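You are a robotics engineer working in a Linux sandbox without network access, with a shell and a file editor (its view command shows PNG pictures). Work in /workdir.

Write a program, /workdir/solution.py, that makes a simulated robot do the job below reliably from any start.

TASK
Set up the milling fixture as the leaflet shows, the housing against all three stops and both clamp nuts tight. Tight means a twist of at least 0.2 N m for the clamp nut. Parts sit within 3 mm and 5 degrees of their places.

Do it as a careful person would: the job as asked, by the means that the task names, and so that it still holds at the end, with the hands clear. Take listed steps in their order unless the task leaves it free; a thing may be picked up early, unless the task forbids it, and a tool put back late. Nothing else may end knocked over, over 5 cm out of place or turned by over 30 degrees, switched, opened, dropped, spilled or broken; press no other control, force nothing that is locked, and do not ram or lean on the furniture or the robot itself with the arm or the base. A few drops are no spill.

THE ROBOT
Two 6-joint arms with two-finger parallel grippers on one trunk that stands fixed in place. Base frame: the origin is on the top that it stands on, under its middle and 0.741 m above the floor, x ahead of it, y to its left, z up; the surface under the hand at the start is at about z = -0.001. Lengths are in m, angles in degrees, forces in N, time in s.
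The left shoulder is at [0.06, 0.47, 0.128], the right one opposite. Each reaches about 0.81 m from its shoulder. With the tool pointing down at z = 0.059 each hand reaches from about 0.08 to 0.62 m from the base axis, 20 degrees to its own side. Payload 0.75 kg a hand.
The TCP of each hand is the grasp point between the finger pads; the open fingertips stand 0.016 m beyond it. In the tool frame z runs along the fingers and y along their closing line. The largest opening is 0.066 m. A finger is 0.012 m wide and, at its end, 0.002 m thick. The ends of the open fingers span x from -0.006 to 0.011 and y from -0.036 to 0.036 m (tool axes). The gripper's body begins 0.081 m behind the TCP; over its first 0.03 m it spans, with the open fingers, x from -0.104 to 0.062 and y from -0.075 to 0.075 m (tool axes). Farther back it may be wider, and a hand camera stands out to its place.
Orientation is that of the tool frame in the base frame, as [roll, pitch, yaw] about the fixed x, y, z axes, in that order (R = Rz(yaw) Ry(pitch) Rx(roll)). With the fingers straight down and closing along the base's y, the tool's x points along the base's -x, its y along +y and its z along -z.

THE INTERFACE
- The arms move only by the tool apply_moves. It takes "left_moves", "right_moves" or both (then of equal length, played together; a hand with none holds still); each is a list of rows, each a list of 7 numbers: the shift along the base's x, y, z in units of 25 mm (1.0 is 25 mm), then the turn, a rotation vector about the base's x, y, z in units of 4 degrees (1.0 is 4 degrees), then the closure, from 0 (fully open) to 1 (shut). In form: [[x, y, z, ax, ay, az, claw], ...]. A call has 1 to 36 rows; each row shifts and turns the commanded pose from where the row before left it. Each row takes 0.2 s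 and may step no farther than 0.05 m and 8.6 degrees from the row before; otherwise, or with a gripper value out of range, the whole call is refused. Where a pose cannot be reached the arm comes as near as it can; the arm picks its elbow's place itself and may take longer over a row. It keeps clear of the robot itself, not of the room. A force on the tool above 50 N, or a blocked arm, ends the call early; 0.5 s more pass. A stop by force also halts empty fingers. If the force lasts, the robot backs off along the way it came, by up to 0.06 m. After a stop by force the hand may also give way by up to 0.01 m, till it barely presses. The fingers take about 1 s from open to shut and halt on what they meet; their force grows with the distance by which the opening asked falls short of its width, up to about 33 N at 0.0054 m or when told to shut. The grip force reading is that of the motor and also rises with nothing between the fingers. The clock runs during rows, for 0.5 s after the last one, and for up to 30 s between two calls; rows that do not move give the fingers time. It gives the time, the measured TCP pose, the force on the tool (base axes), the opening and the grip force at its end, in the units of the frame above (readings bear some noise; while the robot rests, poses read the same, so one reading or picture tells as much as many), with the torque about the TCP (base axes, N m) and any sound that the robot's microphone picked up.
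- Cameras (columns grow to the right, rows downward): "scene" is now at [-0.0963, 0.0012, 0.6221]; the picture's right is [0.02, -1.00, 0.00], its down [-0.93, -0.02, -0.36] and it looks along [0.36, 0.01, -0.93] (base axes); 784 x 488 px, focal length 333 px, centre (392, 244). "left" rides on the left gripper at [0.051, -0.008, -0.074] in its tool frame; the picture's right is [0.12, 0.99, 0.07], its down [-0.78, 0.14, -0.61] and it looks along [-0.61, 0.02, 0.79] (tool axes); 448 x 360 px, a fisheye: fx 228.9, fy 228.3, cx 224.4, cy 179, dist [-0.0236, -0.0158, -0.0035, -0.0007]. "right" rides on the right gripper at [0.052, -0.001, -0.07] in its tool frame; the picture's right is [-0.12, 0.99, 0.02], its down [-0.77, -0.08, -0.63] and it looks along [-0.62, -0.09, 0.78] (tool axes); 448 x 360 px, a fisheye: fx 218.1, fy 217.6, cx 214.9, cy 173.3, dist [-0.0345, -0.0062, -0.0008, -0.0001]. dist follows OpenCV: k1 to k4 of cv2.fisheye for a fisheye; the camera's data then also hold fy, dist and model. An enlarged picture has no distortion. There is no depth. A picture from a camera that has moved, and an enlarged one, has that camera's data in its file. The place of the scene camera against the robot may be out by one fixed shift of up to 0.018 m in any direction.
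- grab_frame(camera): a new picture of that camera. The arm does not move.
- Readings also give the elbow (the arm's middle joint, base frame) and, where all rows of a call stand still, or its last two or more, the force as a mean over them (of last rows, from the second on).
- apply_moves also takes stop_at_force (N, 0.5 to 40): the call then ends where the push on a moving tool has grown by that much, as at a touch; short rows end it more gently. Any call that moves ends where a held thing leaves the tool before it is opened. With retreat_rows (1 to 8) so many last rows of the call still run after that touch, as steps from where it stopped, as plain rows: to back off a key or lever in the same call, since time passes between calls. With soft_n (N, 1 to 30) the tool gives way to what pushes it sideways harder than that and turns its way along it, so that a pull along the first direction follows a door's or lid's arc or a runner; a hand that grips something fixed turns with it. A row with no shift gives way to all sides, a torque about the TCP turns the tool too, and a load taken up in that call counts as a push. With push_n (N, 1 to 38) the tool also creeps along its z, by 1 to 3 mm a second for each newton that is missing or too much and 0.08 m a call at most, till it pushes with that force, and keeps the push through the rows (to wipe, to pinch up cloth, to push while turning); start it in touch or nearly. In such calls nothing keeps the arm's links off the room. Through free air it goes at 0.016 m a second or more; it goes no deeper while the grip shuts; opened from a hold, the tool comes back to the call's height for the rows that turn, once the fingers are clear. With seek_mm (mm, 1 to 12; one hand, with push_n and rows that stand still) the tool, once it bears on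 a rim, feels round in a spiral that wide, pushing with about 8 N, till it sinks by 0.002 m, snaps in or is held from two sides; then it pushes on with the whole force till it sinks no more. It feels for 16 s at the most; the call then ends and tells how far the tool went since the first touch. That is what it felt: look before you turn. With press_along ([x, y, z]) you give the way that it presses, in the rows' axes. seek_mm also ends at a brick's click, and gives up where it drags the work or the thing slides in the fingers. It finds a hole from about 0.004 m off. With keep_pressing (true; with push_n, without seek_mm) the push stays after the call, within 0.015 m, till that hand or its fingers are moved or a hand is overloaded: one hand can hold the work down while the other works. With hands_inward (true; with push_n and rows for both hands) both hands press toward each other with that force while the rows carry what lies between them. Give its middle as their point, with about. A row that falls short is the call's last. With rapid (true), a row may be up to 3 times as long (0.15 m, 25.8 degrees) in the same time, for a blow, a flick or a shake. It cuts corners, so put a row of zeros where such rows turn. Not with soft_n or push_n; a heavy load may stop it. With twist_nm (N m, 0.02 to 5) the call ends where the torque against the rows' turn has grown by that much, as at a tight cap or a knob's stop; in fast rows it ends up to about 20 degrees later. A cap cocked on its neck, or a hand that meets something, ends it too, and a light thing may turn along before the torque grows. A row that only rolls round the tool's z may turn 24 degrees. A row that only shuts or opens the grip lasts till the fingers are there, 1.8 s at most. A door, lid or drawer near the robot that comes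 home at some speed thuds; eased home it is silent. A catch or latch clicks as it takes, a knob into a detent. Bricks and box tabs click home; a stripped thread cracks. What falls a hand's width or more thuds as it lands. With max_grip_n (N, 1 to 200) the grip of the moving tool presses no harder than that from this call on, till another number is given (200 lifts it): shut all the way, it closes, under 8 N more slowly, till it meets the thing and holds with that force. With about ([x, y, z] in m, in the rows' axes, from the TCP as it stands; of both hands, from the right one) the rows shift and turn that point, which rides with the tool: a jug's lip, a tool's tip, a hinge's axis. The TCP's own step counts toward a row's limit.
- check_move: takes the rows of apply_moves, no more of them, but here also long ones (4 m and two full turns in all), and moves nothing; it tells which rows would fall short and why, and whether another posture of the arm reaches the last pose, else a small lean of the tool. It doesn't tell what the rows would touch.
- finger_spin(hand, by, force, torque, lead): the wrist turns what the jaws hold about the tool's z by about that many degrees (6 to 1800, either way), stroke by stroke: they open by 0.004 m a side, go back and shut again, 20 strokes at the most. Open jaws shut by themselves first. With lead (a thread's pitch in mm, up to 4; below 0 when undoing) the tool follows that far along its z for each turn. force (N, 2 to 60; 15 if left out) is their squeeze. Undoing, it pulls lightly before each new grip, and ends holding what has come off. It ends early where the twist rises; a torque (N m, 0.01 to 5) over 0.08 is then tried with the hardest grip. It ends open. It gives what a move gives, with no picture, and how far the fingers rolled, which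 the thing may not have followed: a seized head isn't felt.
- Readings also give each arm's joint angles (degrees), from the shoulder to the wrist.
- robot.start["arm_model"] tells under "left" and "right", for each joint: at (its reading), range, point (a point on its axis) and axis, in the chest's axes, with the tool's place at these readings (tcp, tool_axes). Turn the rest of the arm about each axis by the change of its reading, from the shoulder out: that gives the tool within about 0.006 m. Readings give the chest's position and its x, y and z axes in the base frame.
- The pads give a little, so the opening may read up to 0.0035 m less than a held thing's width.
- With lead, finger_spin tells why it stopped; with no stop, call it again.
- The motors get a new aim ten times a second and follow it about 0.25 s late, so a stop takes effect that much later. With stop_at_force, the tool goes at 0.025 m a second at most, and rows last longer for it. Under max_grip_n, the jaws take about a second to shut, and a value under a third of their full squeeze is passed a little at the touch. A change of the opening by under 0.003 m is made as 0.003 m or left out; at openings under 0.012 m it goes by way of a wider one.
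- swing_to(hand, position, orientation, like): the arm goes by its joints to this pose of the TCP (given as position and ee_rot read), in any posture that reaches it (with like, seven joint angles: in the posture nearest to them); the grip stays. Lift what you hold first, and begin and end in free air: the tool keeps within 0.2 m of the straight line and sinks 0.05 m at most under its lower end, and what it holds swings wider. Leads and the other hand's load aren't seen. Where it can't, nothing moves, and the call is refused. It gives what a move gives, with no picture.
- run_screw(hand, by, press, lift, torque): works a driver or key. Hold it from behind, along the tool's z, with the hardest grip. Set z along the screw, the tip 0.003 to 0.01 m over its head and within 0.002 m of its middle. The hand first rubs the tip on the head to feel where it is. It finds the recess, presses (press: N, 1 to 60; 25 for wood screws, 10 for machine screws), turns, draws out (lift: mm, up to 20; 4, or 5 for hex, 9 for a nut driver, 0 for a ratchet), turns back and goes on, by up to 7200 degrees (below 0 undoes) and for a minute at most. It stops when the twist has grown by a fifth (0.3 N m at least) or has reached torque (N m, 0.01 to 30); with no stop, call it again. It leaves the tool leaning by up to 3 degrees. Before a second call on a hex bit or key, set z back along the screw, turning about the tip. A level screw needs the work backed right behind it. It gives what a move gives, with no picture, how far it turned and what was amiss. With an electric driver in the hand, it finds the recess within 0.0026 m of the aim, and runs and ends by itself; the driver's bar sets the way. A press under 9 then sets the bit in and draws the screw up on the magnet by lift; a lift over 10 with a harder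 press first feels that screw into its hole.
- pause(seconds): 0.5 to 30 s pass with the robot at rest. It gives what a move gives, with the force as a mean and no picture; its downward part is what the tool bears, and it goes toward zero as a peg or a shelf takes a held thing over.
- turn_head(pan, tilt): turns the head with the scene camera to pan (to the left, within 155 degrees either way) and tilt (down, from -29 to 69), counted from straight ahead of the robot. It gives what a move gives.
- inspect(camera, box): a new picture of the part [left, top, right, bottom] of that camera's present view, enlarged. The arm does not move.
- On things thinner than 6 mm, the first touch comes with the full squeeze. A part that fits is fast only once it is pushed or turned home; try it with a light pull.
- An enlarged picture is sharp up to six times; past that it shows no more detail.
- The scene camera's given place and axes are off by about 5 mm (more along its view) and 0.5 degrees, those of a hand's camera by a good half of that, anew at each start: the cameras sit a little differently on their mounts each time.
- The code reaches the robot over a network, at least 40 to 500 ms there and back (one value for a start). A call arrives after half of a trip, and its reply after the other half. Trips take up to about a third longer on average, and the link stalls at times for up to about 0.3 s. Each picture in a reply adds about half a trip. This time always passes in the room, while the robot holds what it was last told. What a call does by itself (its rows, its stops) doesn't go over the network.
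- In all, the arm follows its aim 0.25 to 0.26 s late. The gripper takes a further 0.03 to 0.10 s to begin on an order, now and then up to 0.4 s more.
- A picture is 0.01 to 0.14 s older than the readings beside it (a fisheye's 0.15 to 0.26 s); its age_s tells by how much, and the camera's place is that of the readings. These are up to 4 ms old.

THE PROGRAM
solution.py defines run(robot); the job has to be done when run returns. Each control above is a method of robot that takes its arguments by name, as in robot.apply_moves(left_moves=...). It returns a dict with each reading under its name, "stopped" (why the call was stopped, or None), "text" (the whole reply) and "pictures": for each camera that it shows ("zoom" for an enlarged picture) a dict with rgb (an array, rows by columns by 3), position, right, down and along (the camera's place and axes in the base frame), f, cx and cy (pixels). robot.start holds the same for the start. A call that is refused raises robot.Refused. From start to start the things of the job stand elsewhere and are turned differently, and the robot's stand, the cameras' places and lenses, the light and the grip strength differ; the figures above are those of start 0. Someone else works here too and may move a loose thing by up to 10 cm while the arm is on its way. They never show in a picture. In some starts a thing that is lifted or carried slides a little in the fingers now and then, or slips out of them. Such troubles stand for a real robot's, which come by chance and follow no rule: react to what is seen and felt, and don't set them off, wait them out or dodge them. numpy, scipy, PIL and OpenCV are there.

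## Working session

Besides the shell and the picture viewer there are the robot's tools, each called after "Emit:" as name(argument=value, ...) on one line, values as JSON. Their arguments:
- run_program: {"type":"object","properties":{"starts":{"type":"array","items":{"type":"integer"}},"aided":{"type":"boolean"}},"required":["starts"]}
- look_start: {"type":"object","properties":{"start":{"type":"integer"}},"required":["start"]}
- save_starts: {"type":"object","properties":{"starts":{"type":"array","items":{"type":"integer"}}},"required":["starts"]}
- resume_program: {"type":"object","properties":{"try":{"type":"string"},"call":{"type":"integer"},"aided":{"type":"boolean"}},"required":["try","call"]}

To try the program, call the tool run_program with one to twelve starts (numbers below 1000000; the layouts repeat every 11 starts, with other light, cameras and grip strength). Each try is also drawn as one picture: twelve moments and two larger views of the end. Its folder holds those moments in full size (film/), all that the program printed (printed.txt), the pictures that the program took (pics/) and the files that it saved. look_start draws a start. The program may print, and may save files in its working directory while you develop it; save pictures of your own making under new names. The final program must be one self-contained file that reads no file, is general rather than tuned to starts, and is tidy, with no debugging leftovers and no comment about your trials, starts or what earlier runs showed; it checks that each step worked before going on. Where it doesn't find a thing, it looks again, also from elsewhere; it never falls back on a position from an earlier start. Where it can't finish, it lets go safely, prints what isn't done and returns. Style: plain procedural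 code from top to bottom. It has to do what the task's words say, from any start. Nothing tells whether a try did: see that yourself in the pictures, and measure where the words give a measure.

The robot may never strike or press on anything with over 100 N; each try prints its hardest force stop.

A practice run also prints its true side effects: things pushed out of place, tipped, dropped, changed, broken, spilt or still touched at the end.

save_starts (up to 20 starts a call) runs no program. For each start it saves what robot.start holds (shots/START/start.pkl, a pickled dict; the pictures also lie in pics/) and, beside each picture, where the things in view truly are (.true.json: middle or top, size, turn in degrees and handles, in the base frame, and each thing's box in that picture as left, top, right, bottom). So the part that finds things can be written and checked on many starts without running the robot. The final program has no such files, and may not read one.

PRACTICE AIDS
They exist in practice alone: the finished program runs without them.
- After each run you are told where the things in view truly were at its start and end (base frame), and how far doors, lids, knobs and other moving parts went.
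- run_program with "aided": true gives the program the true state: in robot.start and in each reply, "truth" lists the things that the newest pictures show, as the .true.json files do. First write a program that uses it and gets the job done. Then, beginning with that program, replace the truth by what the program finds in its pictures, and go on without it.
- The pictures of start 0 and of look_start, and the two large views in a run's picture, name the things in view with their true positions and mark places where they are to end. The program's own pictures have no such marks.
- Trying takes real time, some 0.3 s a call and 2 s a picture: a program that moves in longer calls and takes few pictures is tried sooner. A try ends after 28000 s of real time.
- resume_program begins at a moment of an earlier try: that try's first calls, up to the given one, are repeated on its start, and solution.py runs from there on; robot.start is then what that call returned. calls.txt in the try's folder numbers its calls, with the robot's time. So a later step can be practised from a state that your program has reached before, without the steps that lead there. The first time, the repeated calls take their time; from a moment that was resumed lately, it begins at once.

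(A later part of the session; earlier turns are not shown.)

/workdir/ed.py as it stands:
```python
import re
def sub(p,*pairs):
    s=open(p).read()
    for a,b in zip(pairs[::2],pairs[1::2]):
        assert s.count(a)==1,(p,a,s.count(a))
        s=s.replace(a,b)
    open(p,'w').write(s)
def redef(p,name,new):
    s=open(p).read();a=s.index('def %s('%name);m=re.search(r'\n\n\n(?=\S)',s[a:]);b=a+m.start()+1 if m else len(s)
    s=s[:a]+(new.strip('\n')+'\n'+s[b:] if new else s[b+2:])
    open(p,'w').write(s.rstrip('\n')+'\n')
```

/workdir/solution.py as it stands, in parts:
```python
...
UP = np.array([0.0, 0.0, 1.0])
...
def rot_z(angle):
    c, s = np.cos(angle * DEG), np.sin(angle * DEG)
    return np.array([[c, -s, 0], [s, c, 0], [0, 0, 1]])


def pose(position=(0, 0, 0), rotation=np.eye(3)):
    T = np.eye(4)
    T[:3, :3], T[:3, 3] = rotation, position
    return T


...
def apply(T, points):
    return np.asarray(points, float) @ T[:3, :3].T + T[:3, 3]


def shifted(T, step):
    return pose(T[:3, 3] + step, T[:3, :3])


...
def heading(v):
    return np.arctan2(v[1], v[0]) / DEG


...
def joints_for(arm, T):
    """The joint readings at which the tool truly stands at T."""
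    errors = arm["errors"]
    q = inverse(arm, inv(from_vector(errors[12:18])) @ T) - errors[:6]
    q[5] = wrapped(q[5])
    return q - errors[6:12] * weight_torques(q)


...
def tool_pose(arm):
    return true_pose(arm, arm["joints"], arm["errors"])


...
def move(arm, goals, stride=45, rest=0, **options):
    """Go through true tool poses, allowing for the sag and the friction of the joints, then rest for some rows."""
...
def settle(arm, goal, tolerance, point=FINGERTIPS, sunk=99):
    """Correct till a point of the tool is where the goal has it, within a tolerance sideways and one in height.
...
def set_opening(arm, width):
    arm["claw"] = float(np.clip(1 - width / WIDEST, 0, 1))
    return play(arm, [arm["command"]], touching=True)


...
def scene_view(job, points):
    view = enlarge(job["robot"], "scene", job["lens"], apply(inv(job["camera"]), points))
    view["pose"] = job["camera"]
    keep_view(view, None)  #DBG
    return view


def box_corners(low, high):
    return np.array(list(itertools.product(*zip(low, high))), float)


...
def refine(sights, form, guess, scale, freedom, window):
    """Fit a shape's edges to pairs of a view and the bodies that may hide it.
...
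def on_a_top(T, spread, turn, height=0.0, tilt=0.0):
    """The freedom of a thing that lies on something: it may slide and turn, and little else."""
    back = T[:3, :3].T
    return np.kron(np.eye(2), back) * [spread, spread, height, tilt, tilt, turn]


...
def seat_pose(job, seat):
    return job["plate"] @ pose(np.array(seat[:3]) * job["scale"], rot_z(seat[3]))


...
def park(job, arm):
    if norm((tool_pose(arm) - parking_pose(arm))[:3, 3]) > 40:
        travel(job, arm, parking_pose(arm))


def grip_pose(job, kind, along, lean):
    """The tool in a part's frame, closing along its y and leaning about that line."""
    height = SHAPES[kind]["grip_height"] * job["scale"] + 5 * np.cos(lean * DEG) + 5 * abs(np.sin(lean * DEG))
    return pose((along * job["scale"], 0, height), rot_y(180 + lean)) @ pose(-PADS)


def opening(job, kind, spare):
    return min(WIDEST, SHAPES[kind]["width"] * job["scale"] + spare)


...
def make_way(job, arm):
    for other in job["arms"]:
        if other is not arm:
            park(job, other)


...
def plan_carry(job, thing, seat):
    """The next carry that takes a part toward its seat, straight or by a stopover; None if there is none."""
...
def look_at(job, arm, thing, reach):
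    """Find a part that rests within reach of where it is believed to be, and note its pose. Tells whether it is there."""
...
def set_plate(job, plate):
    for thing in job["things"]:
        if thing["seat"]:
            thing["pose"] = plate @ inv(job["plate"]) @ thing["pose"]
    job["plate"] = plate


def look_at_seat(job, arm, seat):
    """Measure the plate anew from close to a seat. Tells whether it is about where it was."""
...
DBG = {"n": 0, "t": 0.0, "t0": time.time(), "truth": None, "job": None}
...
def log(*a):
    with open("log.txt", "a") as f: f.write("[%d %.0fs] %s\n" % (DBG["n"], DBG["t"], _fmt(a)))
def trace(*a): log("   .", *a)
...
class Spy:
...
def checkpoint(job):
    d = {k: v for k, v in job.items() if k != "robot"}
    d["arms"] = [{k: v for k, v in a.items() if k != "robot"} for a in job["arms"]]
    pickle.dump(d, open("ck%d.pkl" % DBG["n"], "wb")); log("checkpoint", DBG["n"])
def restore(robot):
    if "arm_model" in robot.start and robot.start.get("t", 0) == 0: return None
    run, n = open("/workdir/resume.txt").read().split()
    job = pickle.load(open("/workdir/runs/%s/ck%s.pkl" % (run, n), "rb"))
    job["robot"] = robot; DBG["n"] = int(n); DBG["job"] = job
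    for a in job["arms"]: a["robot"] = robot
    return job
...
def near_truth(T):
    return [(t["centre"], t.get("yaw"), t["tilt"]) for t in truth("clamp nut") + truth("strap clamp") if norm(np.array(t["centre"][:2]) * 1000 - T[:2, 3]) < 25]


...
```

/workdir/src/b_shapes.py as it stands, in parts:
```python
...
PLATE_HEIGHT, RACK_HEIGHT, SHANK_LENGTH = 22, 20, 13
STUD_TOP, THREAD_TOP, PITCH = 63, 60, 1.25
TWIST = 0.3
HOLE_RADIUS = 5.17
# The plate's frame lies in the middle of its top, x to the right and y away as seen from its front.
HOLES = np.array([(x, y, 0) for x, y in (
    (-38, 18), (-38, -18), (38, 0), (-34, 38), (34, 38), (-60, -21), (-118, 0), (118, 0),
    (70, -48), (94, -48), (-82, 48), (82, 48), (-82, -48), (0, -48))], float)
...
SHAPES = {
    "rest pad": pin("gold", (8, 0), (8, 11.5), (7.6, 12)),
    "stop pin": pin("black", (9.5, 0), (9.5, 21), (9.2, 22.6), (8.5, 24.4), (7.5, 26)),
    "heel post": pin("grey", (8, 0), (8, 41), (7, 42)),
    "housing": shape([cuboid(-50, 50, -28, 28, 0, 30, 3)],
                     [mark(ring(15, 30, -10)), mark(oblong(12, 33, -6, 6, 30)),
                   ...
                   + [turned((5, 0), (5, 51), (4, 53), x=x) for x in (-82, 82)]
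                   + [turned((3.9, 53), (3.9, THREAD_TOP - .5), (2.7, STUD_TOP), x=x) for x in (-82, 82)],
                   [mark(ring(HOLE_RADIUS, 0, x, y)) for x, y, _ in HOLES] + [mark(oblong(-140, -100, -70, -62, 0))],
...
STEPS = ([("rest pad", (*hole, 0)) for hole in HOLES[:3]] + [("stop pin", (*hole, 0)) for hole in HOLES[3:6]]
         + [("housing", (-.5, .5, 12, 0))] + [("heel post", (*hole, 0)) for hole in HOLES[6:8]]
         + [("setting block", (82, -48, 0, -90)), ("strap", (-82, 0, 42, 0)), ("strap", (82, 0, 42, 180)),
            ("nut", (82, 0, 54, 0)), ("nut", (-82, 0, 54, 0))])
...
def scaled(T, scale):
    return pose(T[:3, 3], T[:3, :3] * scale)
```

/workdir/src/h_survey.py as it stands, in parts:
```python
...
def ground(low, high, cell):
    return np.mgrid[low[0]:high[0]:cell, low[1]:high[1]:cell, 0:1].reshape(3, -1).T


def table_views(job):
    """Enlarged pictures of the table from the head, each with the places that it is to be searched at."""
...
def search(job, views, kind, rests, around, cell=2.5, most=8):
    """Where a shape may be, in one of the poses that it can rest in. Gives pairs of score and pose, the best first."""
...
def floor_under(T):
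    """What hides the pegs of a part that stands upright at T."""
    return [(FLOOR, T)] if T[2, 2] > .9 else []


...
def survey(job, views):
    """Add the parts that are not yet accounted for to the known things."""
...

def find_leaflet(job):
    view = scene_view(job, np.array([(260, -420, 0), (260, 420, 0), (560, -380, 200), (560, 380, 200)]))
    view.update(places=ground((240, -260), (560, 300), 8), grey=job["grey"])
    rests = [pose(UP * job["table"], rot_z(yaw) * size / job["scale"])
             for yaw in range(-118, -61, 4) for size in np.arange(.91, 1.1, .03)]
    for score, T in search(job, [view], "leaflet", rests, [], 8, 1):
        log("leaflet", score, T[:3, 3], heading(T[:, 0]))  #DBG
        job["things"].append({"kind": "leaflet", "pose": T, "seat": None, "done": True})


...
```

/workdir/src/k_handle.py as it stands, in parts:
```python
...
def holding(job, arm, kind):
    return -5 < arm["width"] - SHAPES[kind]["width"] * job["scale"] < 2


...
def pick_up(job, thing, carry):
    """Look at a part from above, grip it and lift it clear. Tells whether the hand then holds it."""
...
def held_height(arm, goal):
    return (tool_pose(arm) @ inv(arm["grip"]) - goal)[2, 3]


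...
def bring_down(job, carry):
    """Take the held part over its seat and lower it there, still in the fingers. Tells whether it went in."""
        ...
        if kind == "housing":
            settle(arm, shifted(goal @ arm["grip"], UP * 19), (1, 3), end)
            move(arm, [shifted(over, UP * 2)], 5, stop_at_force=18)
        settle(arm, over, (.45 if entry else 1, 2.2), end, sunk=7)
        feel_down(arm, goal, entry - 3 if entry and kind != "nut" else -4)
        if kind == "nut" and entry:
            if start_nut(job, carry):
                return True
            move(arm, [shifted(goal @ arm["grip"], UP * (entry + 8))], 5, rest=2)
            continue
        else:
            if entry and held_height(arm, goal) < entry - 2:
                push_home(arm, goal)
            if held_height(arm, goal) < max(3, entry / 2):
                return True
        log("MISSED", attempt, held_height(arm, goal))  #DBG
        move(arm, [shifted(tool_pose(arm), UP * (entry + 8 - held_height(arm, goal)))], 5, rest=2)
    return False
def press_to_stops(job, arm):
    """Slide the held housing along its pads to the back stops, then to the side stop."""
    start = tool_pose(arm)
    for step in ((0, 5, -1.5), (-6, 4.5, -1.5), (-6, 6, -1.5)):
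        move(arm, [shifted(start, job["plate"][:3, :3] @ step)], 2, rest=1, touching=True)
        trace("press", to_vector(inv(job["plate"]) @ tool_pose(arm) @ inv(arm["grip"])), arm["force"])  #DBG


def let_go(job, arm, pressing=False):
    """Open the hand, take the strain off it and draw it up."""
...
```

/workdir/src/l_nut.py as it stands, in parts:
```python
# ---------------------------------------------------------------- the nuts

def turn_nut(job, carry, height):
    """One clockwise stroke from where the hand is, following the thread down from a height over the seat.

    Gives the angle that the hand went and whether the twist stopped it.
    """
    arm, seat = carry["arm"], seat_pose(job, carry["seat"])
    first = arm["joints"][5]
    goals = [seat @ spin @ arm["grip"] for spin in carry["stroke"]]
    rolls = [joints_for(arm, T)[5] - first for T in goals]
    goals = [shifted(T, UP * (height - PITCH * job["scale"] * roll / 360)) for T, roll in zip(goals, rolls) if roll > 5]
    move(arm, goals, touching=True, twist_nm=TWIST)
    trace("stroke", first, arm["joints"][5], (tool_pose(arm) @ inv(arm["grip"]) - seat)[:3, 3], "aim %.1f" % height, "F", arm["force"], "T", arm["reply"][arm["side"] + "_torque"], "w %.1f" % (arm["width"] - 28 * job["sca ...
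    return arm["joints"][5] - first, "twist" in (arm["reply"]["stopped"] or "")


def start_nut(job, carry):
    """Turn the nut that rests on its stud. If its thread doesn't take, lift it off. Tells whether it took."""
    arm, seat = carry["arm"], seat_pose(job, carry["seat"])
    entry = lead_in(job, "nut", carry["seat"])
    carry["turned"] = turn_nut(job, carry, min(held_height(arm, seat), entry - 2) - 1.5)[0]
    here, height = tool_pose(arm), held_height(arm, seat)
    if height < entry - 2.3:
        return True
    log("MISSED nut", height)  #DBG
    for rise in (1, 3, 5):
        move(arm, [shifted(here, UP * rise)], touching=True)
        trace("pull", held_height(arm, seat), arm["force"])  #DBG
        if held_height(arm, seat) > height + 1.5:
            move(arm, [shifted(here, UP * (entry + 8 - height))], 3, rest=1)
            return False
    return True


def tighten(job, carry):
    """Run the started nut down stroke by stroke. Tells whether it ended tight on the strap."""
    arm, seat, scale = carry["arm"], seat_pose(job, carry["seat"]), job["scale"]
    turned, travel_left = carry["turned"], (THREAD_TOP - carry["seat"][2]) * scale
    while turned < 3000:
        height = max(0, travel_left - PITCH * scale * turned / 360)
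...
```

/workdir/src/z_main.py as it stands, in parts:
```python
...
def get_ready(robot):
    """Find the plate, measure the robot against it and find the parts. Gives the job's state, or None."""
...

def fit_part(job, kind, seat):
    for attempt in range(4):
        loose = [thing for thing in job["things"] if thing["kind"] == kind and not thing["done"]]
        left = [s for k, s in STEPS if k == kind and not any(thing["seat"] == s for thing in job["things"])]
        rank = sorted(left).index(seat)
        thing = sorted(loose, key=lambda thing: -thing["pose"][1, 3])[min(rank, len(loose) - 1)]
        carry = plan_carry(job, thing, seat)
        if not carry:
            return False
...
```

```bash
cd /workdir && cat > e.py <<'E'
from ed import *
open('src/l_nut.py','w').write('''# ---------------------------------------------------------------- the nuts

def stroke_from_here(job, carry, height):
    """Tool poses that turn the held nut clockwise as far as there is room, down its thread from a height over the seat."""
    arm, seat = carry["arm"], seat_pose(job, carry["seat"])
    goals = [seat @ spin @ arm["grip"] for spin in carry["stroke"]]
    rolls = [joints_for(arm, T)[5] - arm["joints"][5] for T in goals]
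    return [shifted(T, UP * (height - PITCH * job["scale"] * roll / 360)) for T, roll in zip(goals, rolls) if roll > 5]


def start_nut(job, carry):
    """Turn the nut that rests on its stud and try it with a light pull. Tells whether its thread took."""
    arm, seat = carry["arm"], seat_pose(job, carry["seat"])
    move(arm, stroke_from_here(job, carry, held_height(arm, seat) - 2.5), touching=True, twist_nm=MOST_TWIST)
    here, height = tool_pose(arm), held_height(arm, seat)
    for rise in (1, 2.5, 4, 5.5):
        move(arm, [shifted(here, UP * rise)], touching=True)
        trace("pull", held_height(arm, seat), arm["force"], near_truth(seat))  #DBG
        if held_height(arm, seat) > height + 1.5:
            log("MISSED nut", height)  #DBG
            move(arm, [shifted(here, UP * 8)], 3, rest=1, stop_at_force=12)
            return False
        if rise > 2 and arm["force"][2] < -10:
            break
    return True


def grip_anew(job, carry, height):
    """Open, turn back and take the nut again. Tells whether the hand holds it."""
    arm, seat = carry["arm"], seat_pose(job, carry["seat"])
    move(arm, [shifted(tool_pose(arm), UP * .5)], touching=True)
    set_opening(arm, opening(job, "nut", 14))
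    arm["grip"] = shifted(grip_pose(job, "nut", 0, 0), UP * 2)
    goals = [shifted(seat @ spin @ arm["grip"], UP * height) for spin in carry["stroke"]]
    move(arm, [shifted(T, UP) for T in goals[:0:-1] if joints_for(arm, T)[5] < arm["joints"][5]] + goals[:1], rest=1)
    settle(arm, goals[0], (1.2, 1.4))
    set_opening(arm, 0)
    return holding(job, arm, "nut")


def tighten(job, carry):
    """Run the started nut down stroke by stroke till the pads slip on it. Tells whether it ended tight."""
    arm, scale = carry["arm"], job["scale"]
    turns, twists = 0.5, []
    while turns < 12:
        height = max(0, THREAD_TOP - carry["seat"][2] - PITCH * turns) * scale
        if not grip_anew(job, carry, height):
            return False
        first, goals = arm["joints"][5], stroke_from_here(job, carry, held_height(arm, seat_pose(job, carry["seat"])))
        count = 7 if turns < 4 else 3
        for i in range(0, len(goals), count):
            free = move(arm, goals[i:i + count], touching=True, twist_nm=MOST_TWIST)
            stalled = "torque grew" in (arm["reply"]["stopped"] or "")
            twists.append(1.0 if stalled else arm["reply"][arm["side"] + "_torque"][2])
            if not free:
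                break
        turns += max(arm["joints"][5] - first, 60) / 360
        gained = np.array(twists) - np.median(twists[:8])
        trace("stroke %.2f" % turns, "aim %.1f" % height, (tool_pose(arm) @ inv(arm["grip"]) - seat_pose(job, carry["seat"]))[:3, 3], np.array(twists[-(i // count + 1):]), near_truth(seat_pose(job, carry["seat"])))  #DBG
        if (gained > TIGHT).sum() >= 5 or max(twists) > MOST_TWIST:
            break
    return turns > 3.5 and gained.max() > TIGHT
''')
sub('src/b_shapes.py','TWIST = 0.3\n','TIGHT, MOST_TWIST = 0.2, 0.6\n','63, 60, 1.25','63, 61, 1.25','(3.9, THREAD_TOP - .5)','(3.9, 59.5)')
sub('src/k_handle.py','''            move(arm, [shifted(goal @ arm["grip"], UP * (entry + 8))], 5, rest=2)
            continue''','''            move(arm, [shifted(goal @ arm["grip"], UP * (entry + 10))], 5, rest=2)
            continue''')
sub('src/h_survey.py','def find_leaflet','''def find_plate(job):
    """Find the plate again from the head, with whatever is on it by now."""
    view = scene_view(job, box_corners((20, -290, 14), (380, 290, 14)))
    here = job["plate"]
    parts = [(SHAPES[thing["kind"]]["solids"], scaled(thing["pose"], job["scale"])) for thing in job["things"] if thing["seat"]]
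    plate, score = refine([(view, parts)], SHAPES["plate"], here, job["scale"], on_a_top(here, 4, 1), 5)
    log("plate from the head", score, (plate - here)[:3, 3])  #DBG
    if score < .45:
        view.update(places=ground(here[:2, 3] - 130, here[:2, 3] + 130, 3), grey=job["grey"])
        rests = [pose(UP * here[2, 3], rot_z(turn) @ here[:3, :3]) for turn in range(-50, 51, 2)]
        score, plate = max([(score, plate), *search(job, [view], "plate", rests, [], 3, 2)], key=lambda entry: entry[0])
        log("PLATE searched", score, (plate - here)[:3, 3])  #DBG
    if score > .3:
        set_plate(job, plate)


def still_there(job, views, thing):
    """Whether a loose part shows where it is believed to be."""
    form, T = SHAPES[thing["kind"]], thing["pose"]
    view = min(views, key=lambda view: norm(view["places"] - T[:3, 3], axis=1).min())
    T, score = refine([(view, floor_under(T))], form, T, job["scale"], on_a_top(T, 2, 0 if form["round"] else 2), 2.5)
    trace("still there", thing["kind"], score)  #DBG
    return score > .3


def find_leaflet''')
s=open('src/z_main.py').read();s=s[:s.index('def fit_part')]+'''def look_round(job):
    """With the hands out of the way, see anew where the plate and the loose parts are."""
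    for arm in job["arms"]:
        park(job, arm)
    find_plate(job)
    views = table_views(job)
    held = [arm["held"] for arm in job["arms"]]
    job["things"] = [thing for thing in job["things"] if thing["done"] or any(thing is other for other in held)
                     or still_there(job, views, thing)]
    survey(job, views)


def forget(job, thing):
    job["things"] = [other for other in job["things"] if other is not thing]


def open_steps(job):
    return [step for step in STEPS if not any(thing["done"] and thing["seat"] == step[1] for thing in job["things"])]


def next_part(job, kind, seat):
    """Of the loose parts of a kind, the one that lies toward the seat's side."""
    loose = [thing for thing in job["things"] if thing["kind"] == kind and not thing["done"]]
    begun = [thing for thing in loose if thing.get("meant for") == seat]
    rank = sorted(step[1] for step in open_steps(job) if step[0] == kind).index(seat)
    loose = begun or sorted(loose, key=lambda thing: -thing["pose"][1, 3])[:rank + 1]
    return loose[-1] if loose else None


def sits_right(job, thing, seat):
    off = inv(seat_pose(job, seat)) @ thing["pose"]
    turn = 0 if SHAPES[thing["kind"]]["round"] else heading(off[:, 0])
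    log("placed", thing["kind"], off[:3, 3], turn)  #DBG
    if thing["kind"] == "housing":
        gaps = apply(off, HOLES[3:6]) - HOLES[3:6]
        return max(-gaps[0, 1], -gaps[1, 1], gaps[2, 0]) < .5 and norm(off[:2, 3]) < 3
    return norm(off[:2, 3]) < 2.2 and abs(turn) < 3


def put_down(job, carry):
    """Seat the held part, let go of it and see how it sits. Tells whether it is known where it then is."""
    arm, seat = carry["arm"], carry["seat"]
    thing = arm["held"]
    final = seat == thing["meant for"]
    if not bring_down(job, carry):
        return False
    pressing = final and thing["kind"] == "housing"
    if pressing:
        press_to_stops(job, arm)
    if final and thing["kind"] == "nut":
        thing["tight"] = tighten(job, carry)
    let_go(job, arm, pressing)
    if seat[2] >= 0:
        thing["seat"] = seat
        look_at_seat(job, arm, seat)
    thing["pose"][2, 3] = seat_pose(job, seat)[2, 3]
    if not look_at(job, arm, thing, 5):
        return False
    thing["done"] = final and sits_right(job, thing, seat)
    return True


def fit_part(job, kind, seat):
    """Do one step of the leaflet, with as many carries as it takes. Tells whether it is done."""
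    for attempt in range(7):
        thing = next_part(job, kind, seat)
        carry = thing and plan_carry(job, thing, seat)
        if carry:
            arm, thing["meant for"] = carry["arm"], seat
            make_way(job, arm)
            if pick_up(job, thing, carry) and put_down(job, carry):
                if thing["done"]:
                    return True
                continue
            log("TROUBLE", kind, "held" if arm["held"] else "not held", arm["width"])  #DBG
            checkpoint(job)  #DBG
            if arm["held"] and holding(job, arm, kind):
                return False
            if arm["held"]:
                arm["held"] = None
                forget(job, thing)
        look_round(job)
        if not thing and not next_part(job, kind, seat):
            return False
    return False


def run(robot):
    robot = Spy(robot)  #DBG
    job = restore(robot) or get_ready(robot)
    for kind, seat in open_steps(job):
        checkpoint(job)  #DBG
        if not fit_part(job, kind, seat):
            print("not done:", kind)
            break
    for arm in job["arms"]:
        park(job, arm)
    scene_view(job, apply(job["plate"], box_corners((-150, -80, 0), (150, 80, 60))))  #DBG
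    log("END real", time.time() - DBG["t0"], [thing.get("tight") for thing in job["things"] if thing["kind"] == "nut"])  #DBG
'''
open('src/z_main.py','w').write(s)
E
python3 e.py && python3 build.py && python3 -m pyflakes solution.py 2>/dev/null | head; df -h . | tail -1; du -sh runs
```

```text
/dev/vda        252G  2.9G   79G   4% /
1.5G	runs
```

Emit:
run_program(starts=[5,6,7,8,9,10,12,13], aided=true)

```text
start 5: the program ran to its end; ended at 1258 s after 911 calls; force stops 0; side effects: none; picture: runs/021_start5/film.png
truly, at the start (base frame, m): fixture plate middle [0.208, -0.028, 0.038], turned -97.0 degrees; rest pad middle [0.153, 0.321, 0.015], turned -121.0 degrees; rest pad middle [0.142, 0.272, 0.015], turned -80.0 degrees; rest pad middle [0.262, 0.216, 0.015], turned 58.0 degrees; stop pin middle [0.277, -0.341, 0.022], turned -153.0 degrees; stop pin middle [0.13, 0.224, 0.022], turned 52.0 degrees; stop pin middle [0.281, 0.262, 0.022], turned 78.0 degrees; heel post middle [0.277, -0.291, 0.03], turned -85.0 degrees; heel post middle [0.3, 0.308, 0.03], turned -107.0 degrees; setting block middle [0.275, -0.411, 0.023], turned 89.0 degrees; bearing housing middle [0.174, -0.275, 0.01], turned -81.0 degrees; strap clamp middle [0.033, -0.188, 0.001], turned -84.0 degrees; strap clamp middle [-0.006, -0.31, 0.001], turned -73.0 degrees; clamp nut middle [-0.009, 0.277, 0.003], turned -89.0 degrees; clamp nut middle [0.059, 0.222, 0.003], turned -87.0 degrees; leaflet middle [0.468, 0.059, 0.121], turned -91.0 degrees
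truly, at the end (base frame, m): fixture plate middle [0.201, -0.028, 0.038], turned -95.0 degrees; rest pad middle [0.186, 0.011, 0.017], turned -171.0 degrees; rest pad middle [0.222, 0.009, 0.017], turned -85.0 degrees; rest pad middle [0.198, -0.066, 0.017], turned 53.0 degrees; stop pin middle [0.236, -0.065, 0.024], turned -173.0 degrees; stop pin middle [0.242, 0.003, 0.024], turned 138.0 degrees; stop pin middle [0.185, 0.034, 0.024], turned 29.0 degrees; heel post middle [0.191, -0.145, 0.032], turned -44.0 degrees; heel post middle [0.21, 0.089, 0.032], turned -174.0 degrees; setting block middle [0.147, -0.105, 0.025], turned -95.0 degrees; bearing housing middle [0.201, -0.027, 0.044], turned -94.0 degrees; strap clamp middle [0.208, 0.054, 0.065], turned -92.0 degrees; strap clamp middle [0.194, -0.109, 0.065], turned 85.0 degrees; clamp nut middle [0.208, 0.054, 0.078], turned 152.0 degrees; clamp nut middle [0.194, -0.109, 0.078], turned 64.0 degrees; heel block middle [0.273, -0.363, 0.005], turned -91.0 degrees
not done: nut

start 6: the program ran to its end; ended at 1394 s after 829 calls; force stops 0; side effects: none; picture: runs/021_start6/film.png
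truly, at the start (base frame, m): fixture plate middle [0.209, -0.04, 0.045], turned -84.0 degrees; rest pad middle [0.148, 0.27, 0.02], turned -76.0 degrees; rest pad middle [0.181, 0.228, 0.02], turned 142.0 degrees; rest pad middle [0.213, 0.186, 0.02], turned 120.0 degrees; stop pin middle [0.317, 0.28, 0.028], turned -25.0 degrees; stop pin middle [0.322, 0.227, 0.028], turned 53.0 degrees; stop pin middle [0.327, 0.174, 0.028], turned 173.0 degrees; heel post middle [0.381, -0.225, 0.036], turned 82.0 degrees; heel post middle [0.387, -0.278, 0.036], turned 54.0 degrees; setting block middle [0.395, -0.353, 0.029], turned 96.0 degrees; bearing housing middle [0.305, -0.32, 0.015], turned -78.0 degrees; strap clamp middle [0.189, -0.3, 0.006], turned -103.0 degrees; strap clamp middle [0.212, -0.42, 0.006], turned -29.0 degrees; clamp nut middle [0.036, 0.19, 0.007], turned -98.0 degrees; clamp nut middle [0.071, 0.116, 0.007], turned -106.0 degrees; stop block middle [0.322, 0.227, 0.01], turned -85.0 degrees
truly, at the end (base frame, m): fixture plate middle [0.209, -0.04, 0.045], turned -84.0 degrees; rest pad middle [0.186, -0.002, 0.022], turned -177.0 degrees; rest pad middle [0.224, 0.002, 0.022], turned 131.0 degrees; rest pad middle [0.213, -0.081, 0.022], turned 110.0 degrees; stop pin middle [0.181, 0.022, 0.03], turned -29.0 degrees; stop pin middle [0.246, 0.0, 0.03], turned 86.0 degrees; stop pin middle [0.253, -0.072, 0.03], turned 177.0 degrees; heel post middle [0.197, 0.086, 0.038], turned 163.0 degrees; heel post middle [0.222, -0.165, 0.038], turned 120.0 degrees; setting block middle [0.167, -0.132, 0.031], turned -84.0 degrees; bearing housing middle [0.21, -0.04, 0.051], turned -84.0 degrees; strap clamp middle [0.2, 0.047, 0.074], turned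 -84.0 degrees; strap clamp middle [0.218, -0.127, 0.074], turned 97.0 degrees; clamp nut middle [0.2, 0.047, 0.088], turned 36.0 degrees; clamp nut middle [0.218, -0.127, 0.088], turned -29.0 degrees; heel block middle [0.387, -0.301, 0.01], turned -84.0 degrees

start 7: the program ran to its end; ended at 1161 s after 984 calls; force stops 0; side effects: none; picture: runs/021_start7/film.png
truly, at the start (base frame, m): fixture plate middle [0.193, -0.095, 0.035], turned -90.0 degrees; rest pad middle [0.342, 0.198, 0.013], turned -14.0 degrees; rest pad middle [0.178, 0.245, 0.013], turned 45.0 degrees; rest pad middle [0.195, 0.2, 0.013], turned 0.0 degrees; stop pin middle [0.359, 0.153, 0.02], turned -19.0 degrees; stop pin middle [0.323, -0.364, 0.02], turned 107.0 degrees; stop pin middle [0.161, 0.29, 0.02], turned 120.0 degrees; heel post middle [0.325, 0.243, 0.028], turned -64.0 degrees; heel post middle [0.317, -0.411, 0.028], turned 65.0 degrees; setting block middle [0.308, -0.478, 0.021], turned 82.0 degrees; bearing housing middle [0.143, -0.316, 0.009], turned -63.0 degrees; strap clamp middle [-0.005, -0.21, 0.0], turned -63.0 degrees; strap clamp middle [0.185, -0.518, 0.0], turned -85.0 degrees; clamp nut middle [0.052, 0.187, 0.002], turned -54.0 degrees; clamp nut middle [0.116, 0.099, 0.002], turned -62.0 degrees; heel block middle [0.315, -0.431, 0.004], turned -98.0 degrees
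truly, at the end (base frame, m): fixture plate middle [0.193, -0.095, 0.035], turned -90.0 degrees; rest pad middle [0.192, -0.131, 0.015], turned -13.0 degrees; rest pad middle [0.176, -0.058, 0.015], turned -44.0 degrees; stop pin middle [0.229, -0.062, 0.022], turned 26.0 degrees; stop pin middle [0.229, -0.127, 0.022], turned 78.0 degrees; stop pin middle [0.173, -0.037, 0.022], turned 88.0 degrees; heel post middle [0.193, 0.018, 0.03], turned -110.0 degrees; heel post middle [0.192, -0.208, 0.03], turned 140.0 degrees; setting block middle [0.146, -0.173, 0.023], turned -90.0 degrees; bearing housing middle [0.193, -0.095, 0.041], turned -90.0 degrees; strap clamp middle [0.193, -0.016, 0.062], turned -90.0 degrees; strap clamp middle [0.192, -0.174, 0.062], turned 89.0 degrees; clamp nut middle [0.193, -0.016, 0.075], turned -46.0 degrees; clamp nut middle [0.192, -0.173, 0.074], turned -85.0 degrees; heel block middle [0.312, -0.431, 0.004], turned -97.0 degrees; pad block middle [0.175, 0.252, 0.004], turned -70.0 degrees

start 8: the program ran to its end; ended at 1074 s after 828 calls; force stops 0; side effects: none; picture: runs/021_start8/film.png
truly, at the start (base frame, m): fixture plate middle [0.199, 0.017, 0.036], turned -89.0 degrees; rest pad middle [0.169, 0.354, 0.011], turned -8.0 degrees; rest pad middle [0.171, 0.301, 0.011], turned -26.0 degrees; rest pad middle [0.173, 0.248, 0.011], turned -5.0 degrees; stop pin middle [0.297, 0.394, 0.019], turned -50.0 degrees; stop pin middle [0.284, 0.343, 0.019], turned -175.0 degrees; stop pin middle [0.271, 0.291, 0.019], turned -60.0 degrees; heel post middle [0.324, -0.201, 0.027], turned -71.0 degrees; heel post middle [0.324, -0.254, 0.027], turned -36.0 degrees; setting block middle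 [0.325, -0.328, 0.02], turned 91.0 degrees; bearing housing middle [0.18, -0.214, 0.007], turned -121.0 degrees; strap clamp middle [0.018, -0.157, -0.003], turned -98.0 degrees; strap clamp middle [0.112, -0.313, -0.003], turned -119.0 degrees; clamp nut middle [0.018, 0.167, -0.001], turned -59.0 degrees; clamp nut middle [0.075, 0.173, -0.001], turned -82.0 degrees; leaflet middle [0.518, 0.058, 0.122], turned -86.0 degrees
truly, at the end (base frame, m): fixture plate middle [0.199, 0.017, 0.036], turned -89.0 degrees; rest pad middle [0.179, 0.057, 0.013], turned -54.0 degrees; rest pad middle [0.217, 0.058, 0.013], turned -25.0 degrees; rest pad middle [0.199, -0.023, 0.013], turned 9.0 degrees; stop pin middle [0.175, 0.081, 0.021], turned -54.0 degrees; stop pin middle [0.239, 0.054, 0.021], turned -163.0 degrees; stop pin middle [0.24, -0.018, 0.021], turned -2.0 degrees; heel post middle [0.197, 0.143, 0.029], turned -39.0 degrees; heel post middle [0.201, -0.108, 0.029], turned 24.0 degrees; setting block middle [0.149, -0.07, 0.022], turned -89.0 degrees; bearing housing middle [0.199, 0.018, 0.042], turned -89.0 degrees; strap clamp middle [0.198, 0.105, 0.065], turned -89.0 degrees; strap clamp middle [0.2, -0.07, 0.065], turned 92.0 degrees; clamp nut middle [0.2, -0.069, 0.079], turned 118.0 degrees; clamp nut middle [0.197, 0.104, 0.079], turned -8.0 degrees; stop block middle [0.281, 0.344, 0.001], turned -104.0 degrees

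start 9: the program ran to its end; ended at 194 s after 179 calls; force stops 0; side effects: none; picture: runs/021_start9/film.png
truly, at the start (base frame, m): fixture plate middle [0.145, -0.011, 0.034], turned -82.0 degrees; rest pad middle [0.306, -0.136, 0.013], turned -110.0 degrees; rest pad middle [0.066, 0.305, 0.013], turned -172.0 degrees; rest pad middle [0.219, 0.295, 0.013], turned -59.0 degrees; stop pin middle [0.078, 0.213, 0.019], turned 15.0 degrees; stop pin middle [0.194, 0.256, 0.019], turned -73.0 degrees; stop pin middle [0.072, 0.259, 0.019], turned 145.0 degrees; heel post middle [0.169, 0.217, 0.027], turned -9.0 degrees; heel post middle [0.31, -0.182, 0.027], turned 5.0 degrees; setting block middle [0.316, -0.247, 0.02], turned 95.0 degrees; bearing housing middle [0.199, -0.308, 0.008], turned -72.0 degrees; strap clamp middle [0.1, -0.275, 0.0], turned -60.0 degrees; strap clamp middle [0.0, -0.312, 0.0], turned -72.0 degrees; clamp nut middle [-0.074, 0.098, 0.002], turned -72.0 degrees; clamp nut middle [0.065, 0.137, 0.002], turned -125.0 degrees; leaflet middle [0.451, -0.016, 0.136], turned -85.0 degrees
truly, at the end (base frame, m): fixture plate middle [0.145, -0.011, 0.034], turned -82.0 degrees; rest pad middle [0.124, 0.021, 0.015], turned -147.0 degrees; rest pad middle [0.066, 0.305, 0.013], turned -170.0 degrees; rest pad middle [0.157, 0.026, 0.015], turned 159.0 degrees; stop pin middle [0.078, 0.213, 0.019], turned 15.0 degrees; stop pin middle [0.194, 0.256, 0.019], turned -73.0 degrees; stop pin middle [0.072, 0.259, 0.019], turned 145.0 degrees; heel post middle [0.169, 0.217, 0.027], turned -9.0 degrees; heel post middle [0.31, -0.182, 0.027], turned 5.0 degrees; setting block middle [0.316, -0.247, 0.02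], turned 95.0 degrees; bearing housing middle [0.199, -0.308, 0.008], turned -72.0 degrees; strap clamp middle [0.1, -0.275, 0.0], turned -60.0 degrees; strap clamp middle [0.0, -0.312, 0.0], turned -72.0 degrees; clamp nut middle [-0.074, 0.098, 0.002], turned -72.0 degrees; clamp nut middle [0.065, 0.137, 0.002], turned -125.0 degrees; stop block middle [0.194, 0.256, 0.004], turned -122.0 degrees
not done: rest pad

start 10: the program ran to its end; ended at 1641 s after 982 calls; force stops 0; side effects: none; picture: runs/021_start10/film.png
truly, at the start (base frame, m): fixture plate middle [0.186, 0.007, 0.038], turned -84.0 degrees; rest pad middle [0.199, 0.319, 0.014], turned 22.0 degrees; rest pad middle [0.204, 0.266, 0.014], turned -56.0 degrees; rest pad middle [0.208, 0.213, 0.014], turned -10.0 degrees; stop pin middle [0.303, 0.255, 0.021], turned -115.0 degrees; stop pin middle [0.308, 0.202, 0.021], turned -76.0 degrees; stop pin middle [0.313, 0.149, 0.021], turned -87.0 degrees; heel post middle [0.35, -0.209, 0.03], turned -38.0 degrees; heel post middle [0.354, -0.262, 0.03], turned -29.0 degrees; setting block middle [0.36, -0.337, 0.022], turned 95.0 degrees; bearing housing middle [0.264, -0.282, 0.009], turned -100.0 degrees; strap clamp middle [0.02, -0.241, -0.001], turned -103.0 degrees; strap clamp middle [0.251, -0.404, -0.001], turned -89.0 degrees; clamp nut middle [0.07, 0.271, 0.001], turned -93.0 degrees; clamp nut middle [-0.041, 0.179, 0.001], turned -99.0 degrees; leaflet middle [0.505, -0.001, 0.117], turned -86.0 degrees
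truly, at the end (base frame, m): fixture plate middle [0.186, 0.007, 0.038], turned -84.0 degrees; rest pad middle [0.163, 0.045, 0.016], turned -31.0 degrees; rest pad middle [0.201, 0.049, 0.016], turned -62.0 degrees; rest pad middle [0.191, -0.034, 0.016], turned 11.0 degrees; stop pin middle [0.157, 0.068, 0.023], turned -120.0 degrees; stop pin middle [0.223, 0.047, 0.023], turned -40.0 degrees; stop pin middle [0.231, -0.025, 0.023], turned -35.0 degrees; heel post middle [0.173, 0.131, 0.032], turned 28.0 degrees; heel post middle [0.199, -0.118, 0.032], turned 38.0 degrees; setting block middle [0.145, -0.085, 0.024], turned -84.0 degrees; bearing housing middle [0.187, 0.007, 0.045], turned -84.0 degrees; strap clamp middle [0.177, 0.094, 0.067], turned -84.0 degrees; strap clamp middle [0.195, -0.08, 0.067], turned 96.0 degrees; clamp nut middle [0.173, -0.062, 0.024], turned 11.0 degrees; clamp nut middle [0.196, -0.08, 0.081], turned -149.0 degrees; heel block middle [0.354, -0.286, 0.004], turned -86.0 degrees
not done: nut

start 12: the program ran to its end; ended at 1176 s after 861 calls; force stops 0; side effects: none; picture: runs/021_start12/film.png
truly, at the start (base frame, m): fixture plate middle [0.181, 0.053, 0.036], turned -82.0 degrees; rest pad middle [0.174, 0.353, 0.013], turned -122.0 degrees; rest pad middle [0.154, 0.306, 0.013], turned -112.0 degrees; rest pad middle [0.135, 0.258, 0.013], turned 99.0 degrees; stop pin middle [0.288, 0.307, 0.02], turned 177.0 degrees; stop pin middle [0.294, 0.256, 0.02], turned 154.0 degrees; stop pin middle [0.301, 0.205, 0.02], turned 82.0 degrees; heel post middle [0.371, -0.126, 0.028], turned -73.0 degrees; heel post middle [0.369, -0.177, 0.028], turned 25.0 degrees; setting block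 middle [0.365, -0.249, 0.021], turned 87.0 degrees; bearing housing middle [0.191, -0.263, 0.008], turned -88.0 degrees; strap clamp middle [0.019, -0.117, -0.001], turned -97.0 degrees; strap clamp middle [0.102, -0.295, -0.001], turned -106.0 degrees; clamp nut middle [0.008, 0.314, 0.0], turned -56.0 degrees; clamp nut middle [0.01, 0.173, 0.0], turned -104.0 degrees; leaflet middle [0.492, 0.191, 0.123], turned -78.0 degrees
truly, at the end (base frame, m): fixture plate middle [0.181, 0.053, 0.036], turned -82.0 degrees; rest pad middle [0.158, 0.089, 0.015], turned -159.0 degrees; rest pad middle [0.194, 0.094, 0.015], turned -119.0 degrees; rest pad middle [0.186, 0.014, 0.015], turned 124.0 degrees; stop pin middle [0.151, 0.112, 0.022], turned 154.0 degrees; stop pin middle [0.215, 0.093, 0.022], turned -169.0 degrees; stop pin middle [0.224, 0.024, 0.022], turned 120.0 degrees; heel post middle [0.165, 0.173, 0.03], turned -20.0 degrees; heel post middle [0.197, -0.067, 0.03], turned 78.0 degrees; setting block middle [0.143, -0.037, 0.023], turned -82.0 degrees; bearing housing middle [0.181, 0.054, 0.043], turned -82.0 degrees; strap clamp middle [0.17, 0.137, 0.064], turned -82.0 degrees; strap clamp middle [0.192, -0.031, 0.064], turned 98.0 degrees; clamp nut middle [0.17, 0.137, 0.078], turned 75.0 degrees; clamp nut middle [0.192, -0.03, 0.078], turned -32.0 degrees; stop block middle [0.291, 0.259, 0.003], turned -82.0 degrees

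start 13: the program ran to its end; ended at 1121 s after 901 calls; force stops 0; side effects: fixture nut is still touched; picture: runs/021_start13/film.png
truly, at the start (base frame, m): fixture plate middle [0.157, 0.0, 0.037], turned -86.0 degrees; rest pad middle [0.2, 0.308, 0.015], turned 26.0 degrees; rest pad middle [0.118, 0.244, 0.015], turned 97.0 degrees; rest pad middle [0.188, 0.262, 0.015], turned -38.0 degrees; stop pin middle [0.114, 0.291, 0.022], turned 68.0 degrees; stop pin middle [0.286, -0.274, 0.022], turned -166.0 degrees; stop pin middle [0.123, 0.197, 0.022], turned -128.0 degrees; heel post middle [0.276, -0.228, 0.029], turned -144.0 degrees; heel post middle [0.213, 0.353, 0.029], turned -76.0 degrees; setting block middle [0.3, -0.339, 0.022], turned 102.0 degrees; bearing housing middle [0.16, -0.278, 0.011], turned -115.0 degrees; strap clamp middle [-0.038, -0.199, 0.002], turned -65.0 degrees; strap clamp middle [0.103, -0.237, 0.002], turned -114.0 degrees; clamp nut middle [0.012, 0.267, 0.004], turned -50.0 degrees; clamp nut middle [0.037, 0.147, 0.004], turned -64.0 degrees; leaflet middle [0.391, 0.052, 0.14], turned -91.0 degrees
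truly, at the end (base frame, m): fixture plate middle [0.157, 0.0, 0.037], turned -86.0 degrees; rest pad middle [0.137, 0.034, 0.017], turned -29.0 degrees; rest pad middle [0.159, -0.036, 0.017], turned 88.0 degrees; rest pad middle [0.171, 0.037, 0.017], turned -3.0 degrees; stop pin middle [0.133, 0.055, 0.023], turned 60.0 degrees; stop pin middle [0.195, -0.03, 0.023], turned 169.0 degrees; stop pin middle [0.19, 0.035, 0.023], turned -52.0 degrees; heel post middle [0.165, -0.111, 0.031], turned -93.0 degrees; heel post middle [0.149, 0.111, 0.031], turned -133.0 degrees; setting block middle [0.117, -0.08, 0.024], turned -87.0 degrees; bearing housing middle [0.156, 0.0, 0.043], turned -85.0 degrees; strap clamp middle [0.151, 0.077, 0.063], turned -85.0 degrees; strap clamp middle [0.162, -0.077, 0.062], turned 95.0 degrees; clamp nut middle [0.266, -0.401, 0.261], turned 75.0 degrees; clamp nut middle [0.162, -0.077, 0.075], turned 86.0 degrees; stop block middle [0.199, 0.311, 0.006], turned -105.0 degrees
not done: nut
```

```bash
cd /workdir && cat > ev.sh <<'E'
# usage: ev.sh RUN [width]
for d in runs/$1_start*; do echo "== $d"; grep -h "TROUBLE\|MISSED\|STOP\|SWUNG\|HEARD\|PLATE\|not settled\|END\|Error\|LOST\|lay down" $d/log.txt | sed 's/; the commanded pose is now the measured one//; s/ (\(left\|right\) hand)//; s/stopped in //' | tr -s ' ' | cut -c1-${2:-130}; done
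E
bash ev.sh 021
```

```text
== runs/021_start10
[140 226s] not settled 9 [ 1.48 -1.13 0.48] [ 1.2 -3.8 -1.9]
[142 229s] MISSED 1 13.41
[439 686s] MISSED 1 13.57
[734 1213s] STOP right row 1: the held thing left the tool [-0.7 -1.2 -0.6]
[744 1240s] STOP right row 5: the held thing left the tool [1. 1.6 0.2]
[750 1246s] TROUBLE nut not held 40.20
[875 1397s] not settled 6 [-0.63 -1.24 -1.83] [ 0. 1.7 12.2]
[891 1440s] STOP right row 5: the held thing left the tool [-0.2 -1. 0.1]
[902 1467s] STOP right row 6: the held thing left the tool [ 0. -2.1 3.8]
[911 1487s] STOP right row 14: the held thing left the tool [0.5 2.3 0.9]
[918 1504s] STOP right row 12: the held thing left the tool [ 0.2 -1.2 0. ]
[926 1527s] STOP right row 13: the held thing left the tool [-1.2 -1.9 0.1]
[932 1548s] STOP right row 12: the held thing left the tool [-1.6 -0.8 -0.2]
[940 1568s] STOP right row 9: the held thing left the tool [-0.2 -0.7 0.5]
[949 1588s] STOP right row 12: the held thing left the tool [-0.6 -0.5 0.7]
[959 1611s] STOP right row 9: the held thing left the tool [ 0.2 -1.2 -0.4]
[965 1618s] TROUBLE nut not held 40.80
[982 1627s] END real 1792.81 []
== runs/021_start12
[238 279s] not settled 9 [-0.74 0.6 -0.55] [-2. 3.9 -0.9]
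[240 281s] MISSED 1 12.69
[367 425s] not settled 9 [ 0.39 -2.34 -4.97] [1.4 5.8 0. ]
[625 700s] MISSED nut 7.85
[861 1176s] END real 1490.38 [np.True_, np.True_]
== runs/021_start13
[200 233s] . held 0.59 [ 0.01 -0. 0.08 0. -0.07 -0. ] swung 0.73 [ 1.6 -0.12 -1.92 0.01 -3.02 -0. ] SWUNG
[248 286s] not settled 9 [ 0.11 -0.93 0.1 ] [ 1.6 3.8 -1. ]
[358 421s] MISSED 1 12.01
[443 517s] MISSED 1 12.71
[724 899s] TROUBLE nut not held 37.50
[839 1003s] MISSED nut 14.10
[854 1026s] MISSED nut 14.28
[864 1046s] MISSED nut 14.12
[874 1066s] MISSED nut 14.16
[885 1086s] MISSED nut 14.47
[896 1106s] MISSED nut 13.51
[898 1114s] TROUBLE nut held 25.00
[901 1121s] END real 1313.92 [None]
== runs/021_start5
[241 296s] not settled 9 [ 0.64 -1.06 -0.67] [ 1.8 4.5 -2.1]
[297 369s] TROUBLE housing not held 65.50
[409 506s] MISSED 1 12.27
[841 1164s] STOP left row 6: the held thing left the tool [ 0.7 -1.6 0.2]
[849 1179s] STOP left row 6: the held thing left the tool [ 0.6 -1. 0.9]
[858 1192s] STOP left row 6: the held thing left the tool [-0.6 1.2 -1.6]
[865 1204s] STOP left row 4: the held thing left the tool [-1. 2.1 -0.5]
[873 1218s] STOP left row 6: the held thing left the tool [ 0.9 -0.5 2.4]
[885 1232s] not settled 9 [-2.22 -0.49 0.21] [ 9.2 -4.7 -1.8]
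[888 1238s] STOP left row 6: the held thing left the tool [ 0.8 -1.1 0.2]
[894 1244s] TROUBLE nut not held 38.90
[897 1252s] PLATE searched 0.33 [-7.27 -0.61 0. ]
[911 1252s] END real 1531.57 [np.True_]
== runs/021_start6
[829 1393s] END real 1589.32 [np.True_, np.True_]
== runs/021_start7
[107 120s] not settled 9 [ 0.53 -2.66 1.56] [-1.8 7.1 -0.3]
[225 241s] MISSED 1 11.56
[581 600s] TROUBLE nut not held 40.70
[976 1149s] STOP right row 6: the torque grew by the amount asked [-0.4 0. 4.3]
[984 1161s] END real 1508.97 [np.True_, np.True_]
== runs/021_start8
[420 470s] . held 0.54 [ 0. -0.01 0.01 -0.02 0.03 -0. ] swung 0.68 [ 1.01 0.01 -1.6 0.06 -0.08 -0.14] SWUNG
[828 1074s] END real 1358.97 [np.True_, np.True_]
== runs/021_start9
[124 142s] STOP left row 4: the held thing left the tool [-0.4 2.4 -0.6]
[124 142s] TROUBLE rest pad held 0.00
[179 192s] END real 180.09 [None, None]
```

```bash
cd /workdir && cat > lg.py <<'E'
import sys,re,glob
run=glob.glob('/workdir/runs/%s'%sys.argv[1].replace('_','_start'))[0];R=[tuple(map(int,a.split('-'))) for a in sys.argv[2:] if a[0]!='w']
w=[int(a[1:]) for a in sys.argv[2:] if a[0]=='w'] or [200]
print('==',sys.argv[1])
for l in open(run+'/log.txt'):
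    m=re.match(r'\[(\d+) \d+s\] *(.*)',l)
    if m and any(a<=int(m.group(1))<=b for a,b in R): print(m.group(1),re.sub(' +',' ',m.group(2)).replace('; the commanded pose is now the measured one','').replace('[ ','[')[:w[0]])
E
python3 lg.py 021_10 690-752; python3 lg.py 021_5 800-850; python3 lg.py 021_13 700-730
```

```text
== 021_10
692 . settled 0 [0.21 -0.42] -0.19 tilt [-0.25 0.13 -0. ]
696 . stroke 4.86 aim 2.1 [0.13 -0.13 1.3 ] [0.04 0.08 0.07] [([0.196, -0.08, 0.084], -69.0, 0), ([0.195, -0.08, 0.067], 96.0, 0)]
700 . settled 0 [0.21 0.08] -0.70 tilt [-0.05 -0.18 -0.19]
708 . stroke 5.74 aim 1.0 [-0.03 -0.05 0.48] [0.05 0.08 0.05 0.08 0.06 0.07 0.04] [([0.196, -0.08, 0.083], -24.0, 0), ([0.195, -0.08, 0.067], 96.0, 0)]
712 . settled 0 [-0.43 0.62] -1.18 tilt [-0.05 -0.16 0.22]
720 . stroke 6.61 aim 0.0 [0.09 0.19 0.1 ] [0.09 0.07 0.1 0.09 0.06 0.06 0.02] [([0.196, -0.08, 0.082], 20.0, 0), ([0.195, -0.08, 0.067], 96.0, 0)]
725 . settled 1 [0.12 0.54] -0.29 tilt [0.05 -0.06 0.42]
733 . stroke 7.48 aim 0.0 [1.89 -16.27 -1.6 ] [0.07 0.07 0.32 0.25 0.27 0.37 0.18] [([0.196, -0.08, 0.082], -130.0, 0), ([0.195, -0.08, 0.067], 96.0, 0)]
734 STOP right stopped in row 1 (right hand): the held thing left the tool [-0.7 -1.2 -0.6]
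739 . settled 2 [-0.01 0.59] -1.51 tilt [0.05 -0.47 0.12]
744 STOP right stopped in row 5 (right hand): the held thing left the tool [1. 1.6 0.2]
744 . stroke 7.95 aim 0.0 [7.18 20.89 5.54] [0.35 0.43 0.07 -0.02] [([0.196, -0.08, 0.082], -133.0, 0), ([0.195, -0.08, 0.067], 96.0, 0)]
746 . let go [-2.6 2.13 0.29]
749 plate 0.71 [-0.03 0.13 -0.37] 0.13 z 0.16
750 look nut 0.10 [3.54 5.03 0.01] 0.00 TRUE[-6.6 -25.5 -0.9] tilt 0/0.0
750 TROUBLE nut not held 40.20
750 checkpoint 750
== 021_5
801 . stroke 2.99 aim 4.3 [0.25 -0.42 2.83] [0.01 0.06 0.07] [([0.218, 0.054, 0.081], -19.0, 0), ([0.218, 0.054, 0.065], -95.0, 0)]
805 . settled 0 [0.57 0.12] -1.33 tilt [-0.34 -0.11 0.25]
809 . stroke 3.82 aim 3.3 [-0.59 0.1 3.29] [0.07 0. 0.1 ] [([0.218, 0.054, 0.08], 42.0, 0), ([0.218, 0.054, 0.065], -95.0, 0)]
813 . settled 0 [0.71 -0.49] -1.26 tilt [-0.24 -0.1 -0.05]
817 . stroke 4.65 aim 2.2 [-1.52 0.78 2.77] [0.05 0.03 0.06] [([0.218, 0.054, 0.079], 106.0, 0), ([0.218, 0.054, 0.065], -95.0, 0)]
822 . settled 1 [1.1 -0.06] 0.79 tilt [-0.44 -0.02 -0.16]
830 . stroke 5.49 aim 1.2 [-1.88 0.95 -0.67] [0.1 0.04 0.06 0. 0.05 0.15 0.29] [([0.218, 0.054, 0.078], 174.0, 0), ([0.218, 0.054, 0.065], -95.0, 0)]
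836 . settled 2 [-0.12 1.23] 0.07 tilt [-0.25 0.09 0.04]
841 STOP left stopped in row 6 (left hand): the held thing left the tool [0.7 -1.6 0.2]
841 . stroke 5.98 aim 0.1 [-5.56 -14.07 2.14] [0.42 0.36 0.18 -0.04] [([0.214, 0.061, 0.078], 156.0, 0), ([0.215, 0.061, 0.065], -93.0, 0)]
844 RESYNC [-0.07 -0.45 2.56 -0.18 -3.99 -0.26]
847 . settled 3 [-0.02 0.65] 1.67 tilt [0.15 0.2 0.44]
849 STOP left stopped in row 6 (left hand): the held thing left the tool [0.6 -1. 0.9]
849 . stroke 6.15 aim 0.0 [-21.49 -10.53 -0.64] [0.01] [([0.215, 0.06, 0.078], 156.0, 0), ([0.215, 0.06, 0.065], -93.0, 0)]
== 021_13
705 . stroke 5.49 aim 1.1 [-1. 1.72 1.89] [0.03 0.07 0.07 0.11 0.28 0.21 0.19] [([0.162, -0.077, 0.075], 97.0, 0), ([0.162, -0.077, 0.062], 94.0, 0)]
710 . settled 1 [-0.52 -0.08] -0.25 tilt [-0.21 -0.49 0.06]
718 . stroke 6.31 aim 0.1 [3.21 -9.42 -1.3 ] [0.3 0.33 0.39 0.34 0.37 0.35 0.29] [([0.162, -0.077, 0.075], 86.0, 0), ([0.162, -0.077, 0.062], 95.0, 0)]
720 . let go [0.44 0.33 0.01]
723 plate 0.71 [-0.09 0.13 -0.13] -0.18 z -0.09
724 look nut 0.10 [-5.28 0.88 0. ] 0.00 TRUE[2.9 7.7 -1.1] tilt 0/0.0
724 TROUBLE nut not held 37.50
724 checkpoint 724
727 plate from the head 0.72 [0.15 -0.04 0. ]
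```

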